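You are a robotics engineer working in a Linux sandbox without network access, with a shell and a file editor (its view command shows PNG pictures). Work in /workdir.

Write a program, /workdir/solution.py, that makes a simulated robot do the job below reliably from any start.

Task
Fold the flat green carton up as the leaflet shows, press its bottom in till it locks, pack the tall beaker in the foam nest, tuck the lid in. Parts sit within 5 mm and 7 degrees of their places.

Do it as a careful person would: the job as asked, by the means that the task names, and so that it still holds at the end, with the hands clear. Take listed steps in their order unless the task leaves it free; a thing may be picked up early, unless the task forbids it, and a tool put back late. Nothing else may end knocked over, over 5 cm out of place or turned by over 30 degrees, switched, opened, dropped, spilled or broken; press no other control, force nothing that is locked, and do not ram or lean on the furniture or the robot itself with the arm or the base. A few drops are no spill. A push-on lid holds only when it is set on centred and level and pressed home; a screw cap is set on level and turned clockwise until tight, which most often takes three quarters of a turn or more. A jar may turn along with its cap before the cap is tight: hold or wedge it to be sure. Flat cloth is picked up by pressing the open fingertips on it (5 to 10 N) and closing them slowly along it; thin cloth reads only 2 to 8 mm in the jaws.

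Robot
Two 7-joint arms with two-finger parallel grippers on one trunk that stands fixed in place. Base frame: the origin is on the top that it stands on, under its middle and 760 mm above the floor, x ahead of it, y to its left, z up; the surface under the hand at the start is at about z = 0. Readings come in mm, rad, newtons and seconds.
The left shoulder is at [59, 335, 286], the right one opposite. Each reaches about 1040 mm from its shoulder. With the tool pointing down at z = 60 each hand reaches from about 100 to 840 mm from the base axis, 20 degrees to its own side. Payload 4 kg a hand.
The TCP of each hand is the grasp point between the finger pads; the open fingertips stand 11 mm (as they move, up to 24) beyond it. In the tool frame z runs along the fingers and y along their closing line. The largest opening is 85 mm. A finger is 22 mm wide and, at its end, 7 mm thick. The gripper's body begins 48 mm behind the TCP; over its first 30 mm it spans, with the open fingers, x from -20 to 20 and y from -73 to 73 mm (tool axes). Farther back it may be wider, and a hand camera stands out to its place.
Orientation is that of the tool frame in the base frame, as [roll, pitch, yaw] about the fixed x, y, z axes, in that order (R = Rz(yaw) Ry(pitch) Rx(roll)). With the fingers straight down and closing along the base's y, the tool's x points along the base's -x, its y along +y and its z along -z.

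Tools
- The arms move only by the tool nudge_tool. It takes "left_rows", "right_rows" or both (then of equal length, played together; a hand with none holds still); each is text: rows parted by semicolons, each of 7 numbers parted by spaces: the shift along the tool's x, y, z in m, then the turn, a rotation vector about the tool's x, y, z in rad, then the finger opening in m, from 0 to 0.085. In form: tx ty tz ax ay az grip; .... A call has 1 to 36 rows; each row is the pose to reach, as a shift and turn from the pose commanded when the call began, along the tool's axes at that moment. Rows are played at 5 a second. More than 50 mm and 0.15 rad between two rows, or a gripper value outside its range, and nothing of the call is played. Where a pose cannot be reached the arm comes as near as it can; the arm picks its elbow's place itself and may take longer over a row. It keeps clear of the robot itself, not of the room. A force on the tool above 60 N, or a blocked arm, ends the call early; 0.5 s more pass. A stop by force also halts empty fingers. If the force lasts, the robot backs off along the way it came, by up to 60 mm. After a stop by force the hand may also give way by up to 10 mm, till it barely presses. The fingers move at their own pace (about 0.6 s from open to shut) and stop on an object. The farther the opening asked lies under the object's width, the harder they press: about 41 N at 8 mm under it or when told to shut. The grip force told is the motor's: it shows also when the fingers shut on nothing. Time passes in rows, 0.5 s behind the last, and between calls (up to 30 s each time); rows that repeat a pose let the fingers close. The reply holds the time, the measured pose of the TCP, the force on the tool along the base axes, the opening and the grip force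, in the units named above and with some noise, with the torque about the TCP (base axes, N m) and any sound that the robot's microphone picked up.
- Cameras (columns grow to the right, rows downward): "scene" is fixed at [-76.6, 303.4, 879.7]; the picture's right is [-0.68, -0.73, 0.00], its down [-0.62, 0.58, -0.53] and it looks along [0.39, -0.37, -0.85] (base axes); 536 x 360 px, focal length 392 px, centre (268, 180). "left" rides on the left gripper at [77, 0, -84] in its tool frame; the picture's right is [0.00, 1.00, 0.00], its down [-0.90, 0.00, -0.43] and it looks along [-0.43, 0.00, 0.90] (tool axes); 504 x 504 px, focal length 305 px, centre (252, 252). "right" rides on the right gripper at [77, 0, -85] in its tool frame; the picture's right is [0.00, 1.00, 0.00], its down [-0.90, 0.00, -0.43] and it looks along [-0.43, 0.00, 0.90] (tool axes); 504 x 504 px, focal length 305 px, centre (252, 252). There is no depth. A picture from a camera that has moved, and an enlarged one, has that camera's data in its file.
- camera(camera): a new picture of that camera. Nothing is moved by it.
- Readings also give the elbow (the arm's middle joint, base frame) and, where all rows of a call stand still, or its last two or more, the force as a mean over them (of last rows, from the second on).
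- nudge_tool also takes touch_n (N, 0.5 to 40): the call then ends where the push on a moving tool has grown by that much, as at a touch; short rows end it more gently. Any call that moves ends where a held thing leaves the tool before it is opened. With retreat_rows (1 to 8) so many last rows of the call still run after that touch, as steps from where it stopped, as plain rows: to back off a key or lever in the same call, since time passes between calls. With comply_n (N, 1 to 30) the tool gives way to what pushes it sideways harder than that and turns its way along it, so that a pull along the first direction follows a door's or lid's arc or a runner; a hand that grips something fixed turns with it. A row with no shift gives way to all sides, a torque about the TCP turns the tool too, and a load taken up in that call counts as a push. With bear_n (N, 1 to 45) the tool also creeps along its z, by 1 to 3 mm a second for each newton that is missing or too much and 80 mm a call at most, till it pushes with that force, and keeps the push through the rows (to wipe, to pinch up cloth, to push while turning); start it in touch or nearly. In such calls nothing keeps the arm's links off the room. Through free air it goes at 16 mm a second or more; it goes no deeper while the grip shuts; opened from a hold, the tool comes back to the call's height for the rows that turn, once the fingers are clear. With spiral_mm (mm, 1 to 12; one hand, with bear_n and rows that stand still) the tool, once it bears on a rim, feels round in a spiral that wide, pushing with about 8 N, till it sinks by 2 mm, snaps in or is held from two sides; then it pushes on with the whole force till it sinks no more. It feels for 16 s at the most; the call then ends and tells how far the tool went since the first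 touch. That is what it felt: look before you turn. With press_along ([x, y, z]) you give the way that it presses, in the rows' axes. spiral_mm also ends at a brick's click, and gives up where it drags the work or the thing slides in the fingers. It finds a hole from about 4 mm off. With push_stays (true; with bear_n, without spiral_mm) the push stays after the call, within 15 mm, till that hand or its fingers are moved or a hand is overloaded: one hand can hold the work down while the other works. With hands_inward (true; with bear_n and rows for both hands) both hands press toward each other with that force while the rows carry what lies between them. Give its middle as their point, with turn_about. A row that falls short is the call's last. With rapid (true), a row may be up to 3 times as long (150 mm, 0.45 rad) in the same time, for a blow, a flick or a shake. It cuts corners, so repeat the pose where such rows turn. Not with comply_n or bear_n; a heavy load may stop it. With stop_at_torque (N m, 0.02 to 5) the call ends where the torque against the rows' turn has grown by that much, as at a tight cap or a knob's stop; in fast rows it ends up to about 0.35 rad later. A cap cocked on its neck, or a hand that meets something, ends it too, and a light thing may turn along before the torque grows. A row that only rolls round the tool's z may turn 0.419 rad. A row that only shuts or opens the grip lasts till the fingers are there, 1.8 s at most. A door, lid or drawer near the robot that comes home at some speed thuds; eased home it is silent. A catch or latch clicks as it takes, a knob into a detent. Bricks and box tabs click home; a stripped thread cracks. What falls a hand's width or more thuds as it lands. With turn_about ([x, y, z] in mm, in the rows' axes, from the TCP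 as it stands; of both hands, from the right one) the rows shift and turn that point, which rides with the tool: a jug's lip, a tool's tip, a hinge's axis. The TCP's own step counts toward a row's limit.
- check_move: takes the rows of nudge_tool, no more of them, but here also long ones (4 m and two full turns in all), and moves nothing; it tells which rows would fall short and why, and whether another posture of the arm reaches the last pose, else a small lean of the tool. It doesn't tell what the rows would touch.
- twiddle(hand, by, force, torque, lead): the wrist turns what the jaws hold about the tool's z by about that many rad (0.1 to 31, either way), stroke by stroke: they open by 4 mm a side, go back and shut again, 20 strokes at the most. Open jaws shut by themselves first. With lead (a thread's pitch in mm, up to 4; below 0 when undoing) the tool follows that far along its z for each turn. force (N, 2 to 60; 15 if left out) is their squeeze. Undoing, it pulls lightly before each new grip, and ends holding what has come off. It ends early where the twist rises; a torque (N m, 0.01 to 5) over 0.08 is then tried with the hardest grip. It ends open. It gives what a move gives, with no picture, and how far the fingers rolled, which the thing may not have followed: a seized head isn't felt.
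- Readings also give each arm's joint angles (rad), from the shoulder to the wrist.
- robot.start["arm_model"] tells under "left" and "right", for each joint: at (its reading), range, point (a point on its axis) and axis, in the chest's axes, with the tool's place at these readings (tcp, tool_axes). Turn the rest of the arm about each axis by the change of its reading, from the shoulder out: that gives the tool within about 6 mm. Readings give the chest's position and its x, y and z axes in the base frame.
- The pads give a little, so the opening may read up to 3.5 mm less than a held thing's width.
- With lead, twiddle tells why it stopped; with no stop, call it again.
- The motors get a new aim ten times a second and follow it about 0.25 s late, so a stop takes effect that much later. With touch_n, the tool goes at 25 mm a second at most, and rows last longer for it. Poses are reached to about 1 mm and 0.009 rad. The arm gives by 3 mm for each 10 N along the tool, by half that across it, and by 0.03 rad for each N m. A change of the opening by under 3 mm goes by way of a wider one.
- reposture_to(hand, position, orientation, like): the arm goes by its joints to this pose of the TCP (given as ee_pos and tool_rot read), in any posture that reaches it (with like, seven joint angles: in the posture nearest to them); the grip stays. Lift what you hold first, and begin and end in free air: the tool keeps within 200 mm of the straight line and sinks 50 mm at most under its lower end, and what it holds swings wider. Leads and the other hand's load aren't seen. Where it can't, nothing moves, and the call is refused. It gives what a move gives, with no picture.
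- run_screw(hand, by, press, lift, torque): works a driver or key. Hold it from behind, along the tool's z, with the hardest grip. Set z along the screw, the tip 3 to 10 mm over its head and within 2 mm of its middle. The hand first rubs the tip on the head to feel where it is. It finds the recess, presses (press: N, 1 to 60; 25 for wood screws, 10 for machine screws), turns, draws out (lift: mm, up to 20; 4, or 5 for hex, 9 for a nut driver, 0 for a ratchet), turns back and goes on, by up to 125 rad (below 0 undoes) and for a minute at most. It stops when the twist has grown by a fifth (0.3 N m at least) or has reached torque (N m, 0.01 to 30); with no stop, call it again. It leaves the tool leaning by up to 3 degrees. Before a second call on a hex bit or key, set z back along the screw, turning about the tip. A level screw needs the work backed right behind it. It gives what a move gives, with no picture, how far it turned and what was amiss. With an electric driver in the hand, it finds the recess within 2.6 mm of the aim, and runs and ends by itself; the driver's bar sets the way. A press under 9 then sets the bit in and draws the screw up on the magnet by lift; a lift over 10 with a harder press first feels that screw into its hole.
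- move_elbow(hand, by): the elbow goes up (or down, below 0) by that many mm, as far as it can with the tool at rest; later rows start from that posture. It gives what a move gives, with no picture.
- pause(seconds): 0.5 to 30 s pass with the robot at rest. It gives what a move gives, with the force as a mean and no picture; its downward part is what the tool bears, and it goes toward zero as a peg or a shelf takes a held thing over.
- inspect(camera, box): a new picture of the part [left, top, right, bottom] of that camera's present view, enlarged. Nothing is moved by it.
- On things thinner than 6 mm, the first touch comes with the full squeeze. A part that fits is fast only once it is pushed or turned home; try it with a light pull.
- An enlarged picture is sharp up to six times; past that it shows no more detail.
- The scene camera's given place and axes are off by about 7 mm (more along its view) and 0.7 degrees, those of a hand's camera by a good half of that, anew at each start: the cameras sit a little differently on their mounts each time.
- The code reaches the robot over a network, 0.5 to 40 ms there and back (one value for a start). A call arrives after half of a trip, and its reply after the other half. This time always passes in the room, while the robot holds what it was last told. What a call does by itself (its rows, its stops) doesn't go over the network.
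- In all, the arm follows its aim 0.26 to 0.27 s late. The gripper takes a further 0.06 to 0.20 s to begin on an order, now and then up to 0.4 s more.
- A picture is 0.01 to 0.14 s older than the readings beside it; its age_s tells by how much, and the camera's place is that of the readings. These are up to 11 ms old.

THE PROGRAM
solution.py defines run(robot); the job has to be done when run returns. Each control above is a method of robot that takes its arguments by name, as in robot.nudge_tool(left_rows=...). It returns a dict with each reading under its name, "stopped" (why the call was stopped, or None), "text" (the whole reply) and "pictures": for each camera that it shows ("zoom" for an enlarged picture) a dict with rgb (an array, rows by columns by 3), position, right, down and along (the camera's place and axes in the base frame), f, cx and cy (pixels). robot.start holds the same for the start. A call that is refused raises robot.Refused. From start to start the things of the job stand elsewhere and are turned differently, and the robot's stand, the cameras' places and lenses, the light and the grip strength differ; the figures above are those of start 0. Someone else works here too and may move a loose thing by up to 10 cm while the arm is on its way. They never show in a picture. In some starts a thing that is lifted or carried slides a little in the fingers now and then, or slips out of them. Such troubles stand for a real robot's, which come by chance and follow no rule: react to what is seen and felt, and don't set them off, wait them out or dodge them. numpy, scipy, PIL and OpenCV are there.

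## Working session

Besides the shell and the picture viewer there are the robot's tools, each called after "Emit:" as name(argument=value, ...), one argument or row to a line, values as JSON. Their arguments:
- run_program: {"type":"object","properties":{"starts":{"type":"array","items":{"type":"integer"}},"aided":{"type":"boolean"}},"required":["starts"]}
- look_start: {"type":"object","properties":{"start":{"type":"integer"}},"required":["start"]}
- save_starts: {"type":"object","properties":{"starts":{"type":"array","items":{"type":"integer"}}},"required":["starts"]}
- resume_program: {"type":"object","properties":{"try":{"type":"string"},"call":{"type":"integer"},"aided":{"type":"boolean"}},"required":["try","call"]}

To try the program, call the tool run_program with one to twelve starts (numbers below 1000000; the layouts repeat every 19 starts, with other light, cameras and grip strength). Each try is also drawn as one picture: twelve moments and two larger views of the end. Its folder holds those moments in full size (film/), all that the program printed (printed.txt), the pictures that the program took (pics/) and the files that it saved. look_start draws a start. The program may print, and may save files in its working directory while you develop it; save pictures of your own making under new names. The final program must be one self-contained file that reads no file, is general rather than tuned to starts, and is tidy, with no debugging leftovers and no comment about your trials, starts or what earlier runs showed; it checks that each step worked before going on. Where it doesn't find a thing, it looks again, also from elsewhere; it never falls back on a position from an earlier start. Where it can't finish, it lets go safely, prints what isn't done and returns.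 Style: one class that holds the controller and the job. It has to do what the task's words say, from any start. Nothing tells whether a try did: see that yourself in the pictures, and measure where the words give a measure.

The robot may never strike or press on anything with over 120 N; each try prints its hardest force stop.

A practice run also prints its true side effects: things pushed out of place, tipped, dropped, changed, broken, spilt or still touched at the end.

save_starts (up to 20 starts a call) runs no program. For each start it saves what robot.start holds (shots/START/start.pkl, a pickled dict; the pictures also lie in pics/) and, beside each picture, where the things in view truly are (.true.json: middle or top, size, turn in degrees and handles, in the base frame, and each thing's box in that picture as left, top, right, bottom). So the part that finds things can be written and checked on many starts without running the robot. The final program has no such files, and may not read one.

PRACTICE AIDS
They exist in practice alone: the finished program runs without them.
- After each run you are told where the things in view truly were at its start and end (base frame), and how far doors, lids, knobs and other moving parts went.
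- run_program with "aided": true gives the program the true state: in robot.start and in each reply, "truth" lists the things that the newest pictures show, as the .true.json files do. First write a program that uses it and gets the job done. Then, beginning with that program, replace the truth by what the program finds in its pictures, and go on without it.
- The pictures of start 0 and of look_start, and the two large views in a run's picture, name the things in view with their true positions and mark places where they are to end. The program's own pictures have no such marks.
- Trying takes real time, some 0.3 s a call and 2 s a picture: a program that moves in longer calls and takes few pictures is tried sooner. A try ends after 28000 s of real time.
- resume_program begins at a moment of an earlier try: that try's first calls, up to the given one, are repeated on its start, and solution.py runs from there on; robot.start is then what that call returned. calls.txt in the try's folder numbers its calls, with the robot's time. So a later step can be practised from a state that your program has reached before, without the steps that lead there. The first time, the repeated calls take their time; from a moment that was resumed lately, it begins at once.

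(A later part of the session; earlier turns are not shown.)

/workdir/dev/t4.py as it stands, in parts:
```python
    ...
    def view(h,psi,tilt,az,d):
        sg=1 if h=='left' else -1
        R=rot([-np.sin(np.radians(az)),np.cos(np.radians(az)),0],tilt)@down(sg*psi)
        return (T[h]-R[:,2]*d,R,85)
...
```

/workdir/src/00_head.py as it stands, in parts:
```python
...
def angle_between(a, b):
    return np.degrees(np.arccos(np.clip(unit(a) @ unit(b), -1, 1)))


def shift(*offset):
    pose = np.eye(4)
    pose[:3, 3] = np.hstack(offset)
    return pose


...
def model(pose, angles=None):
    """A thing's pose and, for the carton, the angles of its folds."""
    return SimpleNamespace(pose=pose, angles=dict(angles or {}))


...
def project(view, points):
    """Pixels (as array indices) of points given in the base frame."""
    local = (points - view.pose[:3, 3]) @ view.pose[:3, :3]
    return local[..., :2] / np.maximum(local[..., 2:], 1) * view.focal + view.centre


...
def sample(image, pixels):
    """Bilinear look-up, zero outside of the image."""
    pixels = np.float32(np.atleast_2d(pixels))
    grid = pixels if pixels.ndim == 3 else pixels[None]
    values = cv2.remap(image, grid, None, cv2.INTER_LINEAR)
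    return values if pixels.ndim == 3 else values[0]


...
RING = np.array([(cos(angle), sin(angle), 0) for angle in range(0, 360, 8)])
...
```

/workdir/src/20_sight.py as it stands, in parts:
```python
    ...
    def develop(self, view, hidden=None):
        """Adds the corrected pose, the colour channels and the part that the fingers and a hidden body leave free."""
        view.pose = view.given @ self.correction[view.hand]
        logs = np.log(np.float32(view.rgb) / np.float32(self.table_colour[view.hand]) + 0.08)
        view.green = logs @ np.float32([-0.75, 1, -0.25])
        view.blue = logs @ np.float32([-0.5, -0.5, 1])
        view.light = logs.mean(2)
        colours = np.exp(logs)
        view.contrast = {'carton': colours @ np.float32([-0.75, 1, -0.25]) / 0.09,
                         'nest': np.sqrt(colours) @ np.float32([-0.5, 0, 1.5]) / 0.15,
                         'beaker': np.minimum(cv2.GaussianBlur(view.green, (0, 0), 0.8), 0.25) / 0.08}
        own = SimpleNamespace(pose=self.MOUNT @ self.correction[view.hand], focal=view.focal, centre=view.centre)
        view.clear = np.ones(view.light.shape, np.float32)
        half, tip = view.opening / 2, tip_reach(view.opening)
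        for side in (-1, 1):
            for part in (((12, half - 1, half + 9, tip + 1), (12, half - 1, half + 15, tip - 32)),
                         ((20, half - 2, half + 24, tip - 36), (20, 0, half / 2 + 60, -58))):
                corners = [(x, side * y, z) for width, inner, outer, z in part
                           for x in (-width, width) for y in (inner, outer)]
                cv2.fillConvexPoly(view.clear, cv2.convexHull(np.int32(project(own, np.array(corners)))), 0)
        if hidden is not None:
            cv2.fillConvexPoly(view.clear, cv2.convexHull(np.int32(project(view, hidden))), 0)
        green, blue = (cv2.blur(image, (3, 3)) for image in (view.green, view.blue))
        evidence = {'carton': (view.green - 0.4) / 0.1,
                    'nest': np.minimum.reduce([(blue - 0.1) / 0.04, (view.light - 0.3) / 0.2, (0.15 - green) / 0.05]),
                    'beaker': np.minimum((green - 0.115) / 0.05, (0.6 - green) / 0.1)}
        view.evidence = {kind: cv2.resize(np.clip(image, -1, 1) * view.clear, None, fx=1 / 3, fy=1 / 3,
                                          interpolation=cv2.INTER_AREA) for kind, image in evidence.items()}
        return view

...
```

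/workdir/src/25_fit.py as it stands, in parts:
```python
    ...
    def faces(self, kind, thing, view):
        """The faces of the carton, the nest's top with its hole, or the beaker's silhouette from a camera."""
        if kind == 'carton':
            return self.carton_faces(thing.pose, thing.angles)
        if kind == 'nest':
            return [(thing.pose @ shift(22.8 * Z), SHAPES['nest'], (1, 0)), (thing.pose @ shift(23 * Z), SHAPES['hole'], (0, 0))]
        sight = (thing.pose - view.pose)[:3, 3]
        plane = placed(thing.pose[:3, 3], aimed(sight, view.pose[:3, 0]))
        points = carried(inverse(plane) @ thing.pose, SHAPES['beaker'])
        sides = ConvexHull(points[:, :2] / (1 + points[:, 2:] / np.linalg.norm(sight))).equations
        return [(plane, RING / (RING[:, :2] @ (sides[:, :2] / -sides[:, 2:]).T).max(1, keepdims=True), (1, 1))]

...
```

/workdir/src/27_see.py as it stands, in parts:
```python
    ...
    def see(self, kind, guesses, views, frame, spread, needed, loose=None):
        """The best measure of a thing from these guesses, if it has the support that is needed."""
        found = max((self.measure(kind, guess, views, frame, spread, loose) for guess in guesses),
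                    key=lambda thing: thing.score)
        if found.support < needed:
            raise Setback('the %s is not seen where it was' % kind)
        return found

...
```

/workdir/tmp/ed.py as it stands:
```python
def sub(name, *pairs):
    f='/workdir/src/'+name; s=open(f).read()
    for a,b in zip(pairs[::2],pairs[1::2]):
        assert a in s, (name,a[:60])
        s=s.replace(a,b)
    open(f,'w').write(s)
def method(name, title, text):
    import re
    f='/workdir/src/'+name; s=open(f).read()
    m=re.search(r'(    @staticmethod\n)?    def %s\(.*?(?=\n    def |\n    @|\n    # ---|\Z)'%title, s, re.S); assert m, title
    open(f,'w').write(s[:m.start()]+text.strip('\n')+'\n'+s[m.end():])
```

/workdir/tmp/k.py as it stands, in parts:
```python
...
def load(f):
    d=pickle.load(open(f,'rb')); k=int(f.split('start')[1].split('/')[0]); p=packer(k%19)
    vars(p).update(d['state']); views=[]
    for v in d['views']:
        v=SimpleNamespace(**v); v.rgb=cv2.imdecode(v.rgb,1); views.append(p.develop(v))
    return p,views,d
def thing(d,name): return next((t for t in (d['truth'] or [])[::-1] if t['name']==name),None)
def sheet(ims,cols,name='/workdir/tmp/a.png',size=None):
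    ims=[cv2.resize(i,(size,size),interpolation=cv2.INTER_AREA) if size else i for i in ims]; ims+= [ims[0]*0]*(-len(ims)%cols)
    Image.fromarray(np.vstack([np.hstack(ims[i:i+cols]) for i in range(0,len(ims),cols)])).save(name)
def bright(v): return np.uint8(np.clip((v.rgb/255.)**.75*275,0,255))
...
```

```bash
cd /workdir && cat dev/harness.py dev/variant.py; cat tmp/lg.sh tmp/ed.py tmp/k.py tmp/bv.py; ls runs | tail -20; df -h . | tail -1
```

```text
import pickle, sys, time, traceback, copy
np.set_printoptions(precision=1, suppress=True, linewidth=200)
NAMES = {'side wall': 'tube', 'front wall': 'tube', 'other side wall': 'tube', 'notched bottom flap': 'notched',
         'first hooked bottom flap': 'hook1', 'second hooked bottom flap': 'hook2', 'bottom tongue flap': 'tongue',
         'first dust flap': 'dust1', 'second dust flap': 'dust2', 'lid': 'lid', 'tuck flap': 'tuck'}
def short(name):
    name = name[20:]
    for key, own in (('wall', 'tube'), ('notched', 'notched'), ('first hook', 'hook1'), ('second hook', 'hook2'), ('tongue', 'tongue'),
                     ('first dust', 'dust1'), ('second dust', 'dust2'), ('lid', 'lid'), ('tuck', 'tuck')):
        if key in name: return own
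LOG = None
def log(*a):
    LOG.write(' '.join(str(x) for x in a) + '\n'); LOG.flush()

class Counted:
    def __init__(s, robot, calls=0):
        s.robot, s.start, s.calls, s.Refused = robot, robot.start, calls, robot.Refused
        s.truth = robot.start.get('truth'); s.seen = {}
    def __getattr__(s, name):
        def call(**kw):
            s.calls += 1
            r = getattr(s.robot, name)(**kw)
            if 'truth' in r: s.truth = r['truth']
            if name not in ('camera', 'inspect'):
                extra = [l[:190] for l in r['text'].split('\n') if not l.startswith(('left_', 'right_', 't:', 'chest', 'stops so far')) and 'joints allow' not in l and name != 'move_elbow' and 'as much as was asked' not in l]
                if extra or name == 'reposture_to': log('      call', s.calls, name, extra)
            return r
        return call

class Dev(Packer):
    def thing(s, name):
        return next((t for t in s.robot.truth or [] if t['name'] == name), None)
    def true_angles(s):
        return {short(t['name']): t['now'] for t in (s.robot.truth or [])[::-1] if t['name'].startswith('green beaker carton ')}
    def true_carton(s):
        b, f, n = (s.thing('green beaker carton' + k) for k in ('', ' front wall', ' notched bottom flap'))
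        if b and b['tilt'] <= 1 and b['centre'][2] < 3:
            return shift(b['centre'][:2], 0) @ spin(Z * b['yaw']) @ shift(97.3, 0, 8)
        if b and b['tilt'] >= 86 and b['centre'][2] < 66:
            a = s.true_angles().get('tube', 90)
            return shift(b['centre']) @ spin(Z * b['yaw']) @ spin(X * 90) @ shift(98 * cos(a), 0, 98.3 * sin(a))
        if f and n:
            v = unit(f['axis']); return shift(f['centre']) @ aimed(np.cross(n['axis'], v), v) @ shift(1.7 * Y)
    def note(s, tag):
        if not s.robot.truth: return
        b = s.thing('green beaker carton'); f = s.thing('green beaker carton front wall')
        log('   ', tag, 'c%d t%.0f' % (s.robot.calls, s.reading['t']), ' '.join('%s=%.0f' % kv for kv in sorted(s.true_angles().items()) if abs(kv[1]) > 2),
            b and (b['centre'], b['yaw'], b['tilt']), 'F', s.force('left'), s.force('right'), 'op', s.opening('left'), s.opening('right'),
            *[(k[5:], t['centre'], t['tilt']) for k in ('foam nest', 'tall beaker') for t in [s.thing(k)] if t and k[5:] in tag])
    def record(s, kind, views, *args, **kw):
        if not hasattr(s, 'count'): s.count = 0
        slim = [{k: (cv2.imencode('.png', x)[1] if k == 'rgb' else x) for k, x in vars(v).items() if k not in ('green', 'blue', 'light', 'clear', 'contrast', 'evidence')} for v in views]
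        state = {k: copy.deepcopy(getattr(s, k)) for k in ('carton', 'nest', 'beaker', 'correction', 'table_colour', 'aim', 'grip')}
        pickle.dump(dict(kind=kind, views=slim, args=args, kw=kw, state=state, truth=s.robot.truth and s.robot.truth[::-1], step=s.step, pose=s.true_carton(), angles=s.true_angles()),
                    open('see_%03d_%s.pkl' % (s.robot.calls, kind), 'wb'))
    def look(s, hand):
        view = Packer.look(s, hand)
        s.truths = getattr(s, 'truths', []) + list(s.robot.truth or [])
        return view
    def true_nest(s):
        t = s.thing('foam nest'); return t and shift(t['centre']) @ spin(Z * t['yaw'])
    def true_beaker(s):
        t = s.thing('tall beaker'); return t and shift(t['centre']) @ spin(Y * t['tilt'])
    def measure(s, *a, **k):
        f = Packer.measure(s, *a, **k); s.scores.append('%.2f/%.0f' % (f.support, f.score)); return f
    def seek(s, *a, **k):
        f = Packer.seek(s, *a, **k); s.scores.append('%.2f' % f.support); return f
    def compare(s, kind, method, views, *a, **kw):
        s.robot.truth = s.truths[::-1] if s.robot.truth is not None else None
        s.record(kind, views, *a, **kw); s.scores = []
        before = copy.deepcopy(s.carton.pose if kind == 'carton' else getattr(s, kind, None))
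        try: return method(s, views, *a, **kw)
        finally:
            out = []
            if kind != 'things': out += ['moved', (inverse(before) @ (s.carton.pose if kind == 'carton' else getattr(s, kind)))[:3, 3].round()]
            if kind in ('things', 'carton') and s.carton is not None:
                if s.true_carton() is not None:
                    d = inverse(s.true_carton()) @ s.carton.pose; out += ['err', d[:3, 3], turn_of(d).round()]
                t = s.true_angles()
                out += ['%s=%.0f' % (k, v) + ('(%.0f)' % t[k] if abs(t.get(k, v) - v) > 5 else '') for k, v in s.carton.angles.items()
                        if abs(t.get(k, v) - v) > 5 or any(k in g for g in a[1:])]
            if kind in ('things', 'nest') and s.nest is not None and s.true_nest() is not None:
                out += ['nest', (s.nest - s.true_nest())[:3, 3], round((heading(s.nest[:3, 0]) - heading(s.true_nest()[:3, 0]) + 90) % 180 - 90), round(angle_between(s.nest[:3, 2], Z)), s.thing('foam nest')['tilt']]
            if kind in ('things', 'beaker') and s.beaker is not None and s.true_beaker() is not None:
                out += ['beaker', (s.beaker - s.true_beaker())[:3, 3], round(angle_between(s.beaker[:3, 2], Z)), s.thing('tall beaker')['tilt']]
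            log('    see c%d' % s.robot.calls, kind[:4], *a[:1], *kw, *s.scores, *out); s.truths = []
    def find_things(s, views): s.compare('things', Packer.find_things, views)
    def see_carton(s, views, *a, **kw): s.compare('carton', Packer.see_carton, views, *a, **kw)
    def see_nest(s, views, *a, **kw): s.compare('nest', Packer.see_nest, views, *a, **kw)
    def see_beaker(s, views, *a, **kw): s.compare('beaker', Packer.see_beaker, views, *a, **kw)
    def probe(s, tag): s.record('probe', [s.look('left')], tag); s.truths = []
    def play(s, steps, **kw):
        why = Packer.play(s, steps, **kw)
        if why and 'short' in why: log('      SHORT', [(h, s.joints(h).round(2).tolist(), s.measured(h)[:3, 3]) for h in steps])
        return why
    def plan_pick(s, ways):
        out = Packer.plan_pick(s, ways); log('    plan', out); return out
    def perform(s, step):
        s.step = name = step.__name__
        pickle.dump({k: v for k, v in vars(s).items() if k not in ('robot', 'truths') and not callable(v)} | dict(calls=s.robot.calls, truth=s.robot.truth), open('ckpt_%03d_%s.pkl' % (s.robot.calls, name), 'wb'))
        log(name, 'call', s.robot.calls, 't', s.reading['t'])
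        if name == UNTIL or s.setbacks >= MOST: raise KeyboardInterrupt
        try: step()
        except (Setback, s.robot.Refused) as e:
            log('SETBACK c%d' % s.robot.calls, str(e)[:200]); s.note('fail nest beaker'); s.setbacks += 1; raise

def run(robot):
    global LOG
    LOG = open('log.txt', 'w')
    if RESUME:
        state = pickle.load(open('/workdir/runs/' + RESUME, 'rb'))
        p = Dev.__new__(Dev); p.robot = Counted(robot, state.pop('calls')); p.robot.truth = state.pop('truth'); vars(p).update(state)
        if 't' in robot.start and 'left_ee_pos' in robot.start: p.reading = robot.start
        p.tries[p.step] -= 1
    else:
        p = Dev(Counted(robot))
    p.setbacks = 0; p.truths = []; p.scores = []
    variant(p)
    try: p.work()
    except KeyboardInterrupt: pass
    except Exception as e: log(traceback.format_exc()); print(repr(e)[:200])
    p.note('end nest beaker'); log('FINISHED' if p.finished else 'UNFINISHED', p.reading['t'])
def variant(p):
    pass
#!/bin/bash
# lg.sh run from to width [exclude regex]: compact log
sed -n "/^${2:-survey}/,/^${3:-zzz}/p" /workdir/runs/$1/log.txt | sed -E 's/ +/ /g; s/\[ /[/g; s/ \]/]/g; s/\.0([],) ])/\1/g; s/\. / /g; s/\.\]/]/g; s/-0([] ])/0\1/g; s/notched=/n=/; s/hook([12])/h\1/g; s/tongue=/tg=/; s/dust([12])/d\1/g; s/the commanded pose.*//; s/stopped in row/row/; s/ t[0-9]+ / /; s/, /,/g; s/\[-?0(\.[0-9])? -?0(\.[0-9])? -?0(\.[0-9])? ?\]/0/g; s/ (h1|h2|n|tg)=90//g; s/ tube=(89|90)//; s/ cart / /; s/standing/st/; s/moved 0 //; s/ call ([0-9]+) t .*/ \1/; s/ op [0-9. ]+/ /' | sed -E "s/ F 0 0 ?/ /" | grep -Ev "${5:-zzzz}" | cut -c1-${4:-170}
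def sub(name, *pairs):
    f='/workdir/src/'+name; s=open(f).read()
    for a,b in zip(pairs[::2],pairs[1::2]):
        assert a in s, (name,a[:60])
        s=s.replace(a,b)
    open(f,'w').write(s)
def method(name, title, text):
    import re
    f='/workdir/src/'+name; s=open(f).read()
    m=re.search(r'(    @staticmethod\n)?    def %s\(.*?(?=\n    def |\n    @|\n    # ---|\Z)'%title, s, re.S); assert m, title
    open(f,'w').write(s[:m.start()]+text.strip('\n')+'\n'+s[m.end():])
import pickle, glob, json, sys, time
exec(''.join(open(f).read() for f in sorted(glob.glob('/workdir/src/[0-8]*.py'))))
from PIL import Image
np.set_printoptions(precision=1, suppress=True, linewidth=200)
def truths(k):
    allt={}
    for f in glob.glob(f'/workdir/shots/{k}/pics/*.true.json'):
        t=json.load(open(f)); t=t if isinstance(t,list) else t.get('things',t)
        for x in t: allt[x['name']]=x
    return allt
def packer(k):
    r=SimpleNamespace(start=pickle.load(open(f'/workdir/shots/{k}/start.pkl','rb'))); return Packer(r)
def load(f):
    d=pickle.load(open(f,'rb')); k=int(f.split('start')[1].split('/')[0]); p=packer(k%19)
    vars(p).update(d['state']); views=[]
    for v in d['views']:
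        v=SimpleNamespace(**v); v.rgb=cv2.imdecode(v.rgb,1); views.append(p.develop(v))
    return p,views,d
def thing(d,name): return next((t for t in (d['truth'] or [])[::-1] if t['name']==name),None)
def sheet(ims,cols,name='/workdir/tmp/a.png',size=None):
    ims=[cv2.resize(i,(size,size),interpolation=cv2.INTER_AREA) if size else i for i in ims]; ims+= [ims[0]*0]*(-len(ims)%cols)
    Image.fromarray(np.vstack([np.hstack(ims[i:i+cols]) for i in range(0,len(ims),cols)])).save(name)
def bright(v): return np.uint8(np.clip((v.rgb/255.)**.75*275,0,255))
def overlay(p,v,faces,zoom=1,col=(255,0,255)):
    im=cv2.resize(bright(v),None,fx=zoom,fy=zoom,interpolation=cv2.INTER_CUBIC); label,_=p.render(v,faces)
    for k,(pose,shape,_) in enumerate(faces):
        near=cv2.dilate(np.uint8(label==k),np.ones((3,3)))
        for q in project(v,carried(pose,shape)):
            if (q>0).all() and (q<503).all() and near[int(q[1]+.5),int(q[0]+.5)]: cv2.circle(im,tuple(np.int32((q+.5)*zoom-.5)),1,col,-1)
    return im
exec(open('/workdir/tmp/k.py').read())
ims=[]
for f in sys.argv[1:]:
    p,vs,d=load(glob.glob('runs/%s_start%s/see_%03d_[tb]*.pkl'%(f.split('/')[0],f.split('/')[1],int(f.split('/')[2])))[0]); t=thing(d,'tall beaker')
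    b=p.find_beaker(vs) if d['kind']=='things' else (p.see_beaker(vs,**d['kw']),model(p.beaker))[1]
    print(f,b.pose[:3,3]-t['centre'],round(angle_between(b.pose[:3,2],Z)),getattr(b,'support',0))
    for v in vs:
        q=project(v,b.pose[:3,3]); r=int(70*305/np.linalg.norm(v.pose[:3,3]-b.pose[:3,3]))
        if sample(v.clear,q)[0]<.5 and len(vs)>1: continue
        c=np.clip(np.int32(q),r,504-r); cut=np.s_[c[1]-r:c[1]+r,c[0]-r:c[0]+r]
        ims+=[cv2.resize(overlay(p,v,p.faces('beaker',b,v),2)[2*(c[1]-r):2*(c[1]+r),2*(c[0]-r):2*(c[0]+r)],(260,260)),cv2.resize(np.dstack([np.uint8(np.clip(v.green*500+50,0,255))]*3)[cut],(260,260))]
sheet(ims,6)
032_start0
032_start4
032_start5
033_start0
034_start0
035_start1
035_start14
035_start5
036_start1
036_start14
036_start5
037_start0
038_start0
039_start0
040_start2
040_start3
040_start4
040_start6
040_start7
040_start8
/dev/vda        252G  1.8G   80G   3% /
```

```bash
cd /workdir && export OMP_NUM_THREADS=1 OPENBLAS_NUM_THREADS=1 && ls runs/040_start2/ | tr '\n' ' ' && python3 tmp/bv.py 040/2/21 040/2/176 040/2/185
```

```text
calls.txt ckpt_000_survey.pkl ckpt_021_pick_carton.pkl ckpt_036_open_tube.pkl ckpt_057_fold_bottom.pkl ckpt_100_fold_bottom.pkl ckpt_123_stand_box.pkl ckpt_141_flare_flaps.pkl ckpt_149_pick_nest.pkl ckpt_158_insert_nest.pkl ckpt_173_pick_beaker.pkl ckpt_182_insert_beaker.pkl ckpt_193_insert_beaker.pkl film.png log.txt printed.txt see_021_things.pkl see_026_carton.pkl see_042_carton.pkl see_055_carton.pkl see_066_carton.pkl see_080_carton.pkl see_093_carton.pkl see_109_carton.pkl see_123_carton.pkl see_141_carton.pkl see_149_carton.pkl see_152_nest.pkl see_161_carton.pkl see_161_nest.pkl see_168_probe.pkl see_173_carton.pkl see_176_beaker.pkl see_185_beaker.pkl see_185_carton.pkl solution.py 040/2/21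 [ 0.6 -1.  -7.9] 1 0.7858807
040/2/176 [-0.  -5.6 -7.6] 1 0
040/2/185 [-1.8 -1.8 -5.3] 2 0
```

View /workdir/tmp/a.png

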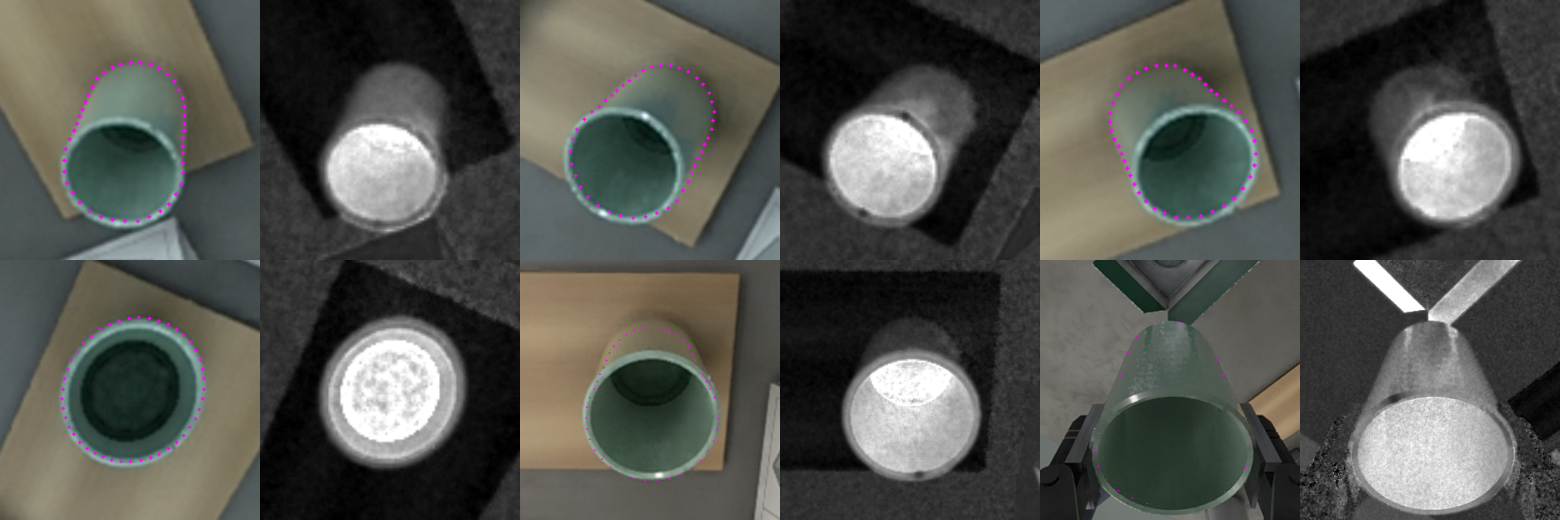

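```bash
cd /workdir && export OMP_NUM_THREADS=1 OPENBLAS_NUM_THREADS=1 && ls runs/*/see_*beaker*.pkl | sed 's/runs.//; s/see_//; s/_beaker.pkl//' | tr '\n' ' ' && cat > tmp/bm.py <<'EOF'
exec(open('/workdir/tmp/k.py').read())
for f in sorted(glob.glob('runs/040*/see_*_beaker.pkl')):
    p,vs,d=load(f); t=thing(d,'tall beaker')
    if not t or t['tilt']>5: continue
    v=vs[0]; c=np.array(t['centre'])+46*Z
    prof=[np.median(sample(v.green,project(v,c+r*RING))) for r in np.arange(20,33,1.)]
    lp=[np.median(sample(v.light,project(v,c+r*RING))) for r in np.arange(20,33,1.)]
    print(f[5:-11],d['step'],t['centre'],t['tilt'],(np.array(prof)*100).round().astype(int),(np.array(lp)*10).round().astype(int))
EOF
python3 tmp/bm.py
```

```text
032_start0/125 032_start0/134 032_start0/145 035_start14/131 036_start1/143 036_start1/152 036_start1/163 036_start14/131 036_start14/140 036_start14/150 036_start5/148 036_start5/157 036_start5/167 040_start2/176 040_start2/185 040_start3/164 040_start3/178 040_start3/184 040_start3/193 040_start4/159 040_start4/174 040_start4/179 040_start4/188 040_start7/164 040_start7/173 040_start8/184 040_start8/193 040_start2/see_176 pick_beaker [418.0, -169.0, 54.0] 0 [29 29 29 29 28 28 20 17 15  8 -2 -5 -4] [-4 -4 -3 -3 -3 -3  4  5  6  4  3  3  2]
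040_start2/see_185 insert_beaker [331.0, 132.0, 311.0] 0 [32 31 31 30 29 29 19 16 17 14  8  3  3] [-7 -7 -7 -7 -7 -6 -1  0  0 -1 -1 -3 -2]
040_start3/see_178 stand_beaker [296.0, 34.0, 46.0] 0 [17 17 17 17 16 16 16 15 15 14 14 13 12] [3 3 3 3 4 4 4 4 4 4 4 4 4]
040_start3/see_184 pick_beaker [296.0, 34.0, 46.0] 0 [30 29 28 27 27 28 19 16 14 10  6  1  0] [-4 -4 -4 -3 -3 -3  2  5  6  4  1  1  1]
040_start3/see_193 insert_beaker [328.0, 154.0, 299.0] 0 [34 34 33 33 32 33 17 18 17 11 12  7  5] [-6 -6 -6 -5 -5 -5  1  2  0  0  0  0  0]
040_start4/see_174 stand_beaker [292.0, 5.0, 46.0] 0 [25 26 26 26 26 28 21 18 16 14  5  0  0] [-4 -4 -4 -4 -3 -2  4  6  6  4  3  3  3]
040_start4/see_179 pick_beaker [292.0, 5.0, 46.0] 0 [23 25 24 24 24 23 19 17 15 13  4  0  0] [-4 -4 -4 -4 -4 -1  2  5  5  2  0  0  0]
040_start4/see_188 insert_beaker [327.0, 153.0, 300.0] 0 [30 30 31 30 28 29 19 17 16 15 10  4  1] [-6 -6 -5 -5 -5 -4  1  2  3  0  0  0  0]
040_start7/see_164 pick_beaker [371.0, 66.0, 54.0] 0 [30 29 28 28 28 27 18 17 14  5 -3 -7 -7] [-6 -5 -5 -5 -5 -4  3  4  4  4  4  4  4]
040_start7/see_173 insert_beaker [331.0, 191.0, 303.0] 0 [31 32 30 30 30 27 18 17 17 15  8  4  1] [-7 -6 -6 -6 -6 -4  0  1  1  0  0 -1 -2]
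040_start8/see_184 pick_beaker [439.0, 134.0, 54.0] 0 [28 28 27 26 26 28 18 16 14 10  5 -2 -5] [-6 -6 -6 -6 -5 -5  1  3  4  2 -1 -2 -1]
040_start8/see_193 insert_beaker [319.0, -27.0, 307.0] 0 [32 31 30 30 29 29 20 16 18 13  9  6  4] [-7 -7 -7 -7 -6 -6 -4  1  0  1 -1 -1 -1]
```

```bash
cd /workdir && export OMP_NUM_THREADS=1 OPENBLAS_NUM_THREADS=1 && cat > tmp/e1.py <<'EOF'
exec(open('/workdir/tmp/ed.py').read())
sub('20_sight.py',
"""                         'beaker': np.minimum(cv2.GaussianBlur(view.green, (0, 0), 0.8), 0.25) / 0.08}""",
"""                         'beaker': np.minimum(cv2.GaussianBlur(view.green, (0, 0), 0.8), 0.25) / 0.08,
                         'mouth': -view.light / 0.35}""",
"""                    'beaker': np.minimum((green - 0.115) / 0.05, (0.6 - green) / 0.1)}""",
"""                    'beaker': np.minimum((green - 0.115) / 0.05, (0.6 - green) / 0.1),
                    'mouth': np.minimum((green - 0.19) / 0.04, (0.65 - green) / 0.1)}""")
sub('25_fit.py',
"""the nest's top with its hole, or the beaker's silhouette from a camera.\"\"\"""",
"""the nest's top with its hole, the beaker's mouth or its silhouette from a camera.\"\"\"""",
"""        sight = (thing.pose - view.pose)[:3, 3]
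""","""        if kind == 'mouth':
            return [(thing.pose @ shift(46 * Z), RING * 25.6, (1, 0))]
        sight = (thing.pose - view.pose)[:3, 3]
""")
method('27_see.py','see_beaker','''
    def see_beaker(self, views, state):
        """Measures the beaker. Its glazed wall mirrors what is near, so the mouth is taken wherever that shows."""
        middle = shift(self.beaker[:3, 3])
        kind, frame, spread, needed = {'aslant': ('beaker', middle, (4, 4, 1, 3, 3, 3), 0.3),
                                       'upright': ('mouth', middle, (5, 5, 4, 0.3, 0.3, 0.3), 0.55),
                                       'held': ('mouth', self.aim['left'], (2, 0.7, 4, 1, 3, 1), 0.45)}[state]
        self.beaker = self.see(kind, [model(self.beaker)], views, frame, spread, needed).pose
''')
EOF
python3 tmp/e1.py; cat > tmp/bm.py <<'EOF'
exec(open('/workdir/tmp/k.py').read())
for f in sorted(glob.glob('runs/04*/see_*_beaker.pkl')):
    p,vs,d=load(f); t=thing(d,'tall beaker')
    if not t or d['step'] not in('pick_beaker','insert_beaker'): continue
    m=p.measure; sc=[]
    p.measure=lambda *a,**k:(lambda r:(sc.append(round(r.support,2)),r)[1])(m(*a,**k))
    if d['step']=='pick_beaker': p.beaker=shift(p.beaker[:3,3])
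    try: p.see_beaker(vs,'upright' if d['step']=='pick_beaker' else 'held')
    except Setback as e: print(e)
    print(f[5:-11],d['step'],sc,p.beaker[:3,3]-t['centre'],round(angle_between(p.beaker[:3,2],Z),1),t['tilt'])
EOF
python3 tmp/bm.py
```

```text
040_start2/see_176 pick_beaker [np.float32(0.89)] [-0.3  0.  -0.2] 0.0 0
040_start2/see_185 insert_beaker [np.float32(0.77)] [-3.4 -3.3 -2.1] 2.9 0
040_start3/see_184 pick_beaker [np.float32(0.9)] [-0.3  0.9  1.5] 0.0 0
040_start3/see_193 insert_beaker [np.float32(0.86)] [0.2 0.6 0.5] 0.4 0
040_start4/see_179 pick_beaker [np.float32(0.9)] [0.3 0.4 0.2] 0.0 0
040_start4/see_188 insert_beaker [np.float32(0.83)] [0.5 0.  0.2] 0.3 0
040_start7/see_164 pick_beaker [np.float32(0.9)] [-0.4 -0.3 -0.5] 0.0 0
040_start7/see_173 insert_beaker [np.float32(0.86)] [ 0.2 -0.6  0.4] 0.1 0
040_start8/see_184 pick_beaker [np.float32(0.88)] [ 0.  -0.7 -0.1] 0.0 0
040_start8/see_193 insert_beaker [np.float32(0.66)] [-2.5 -2.1 -1.6] 2.0 0
```

```bash
cd /workdir && export OMP_NUM_THREADS=1 OPENBLAS_NUM_THREADS=1 && cat > tmp/pv.py <<'EOF'
exec(open('/workdir/tmp/k.py').read())
ims={}
for f in sorted(glob.glob('runs/040*/see_*_carton.pkl')):
    d=pickle.load(open(f,'rb'))
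    if d['step'] in('insert_nest','insert_beaker'): ims[(d['step'],f.split('/')[1])]=f
out=[]
for k in sorted(ims)[::-1]:
    if k[1][-1] in '347':
        p,vs,d=load(ims[k]); out.append(bright(vs[0])[20:330,97:407])
for f in sorted(glob.glob('runs/040*/see_*_probe.pkl'))[:3]:
    p,vs,d=load(f); out.append(cv2.resize(bright(vs[0]),(310,310)))
sheet(out,3)
for f in sorted(glob.glob('runs/040*/see_*_carton.pkl')):
    d=pickle.load(open(f,'rb'))
    if d['step']=='fold_bottom':
        p,vs,d=load(f); print('%.2f'%(vs[0].evidence['carton']>0).mean(),end=' ')
EOF
python3 tmp/pv.py
```

```text
0.13 0.13 0.12 0.08 0.08 0.10 0.10 0.09 0.09 0.12 0.12 0.11 0.11 0.11 0.11 0.09 0.13 0.13 0.12 0.12 0.12 0.12 0.11 0.07 0.08 
```

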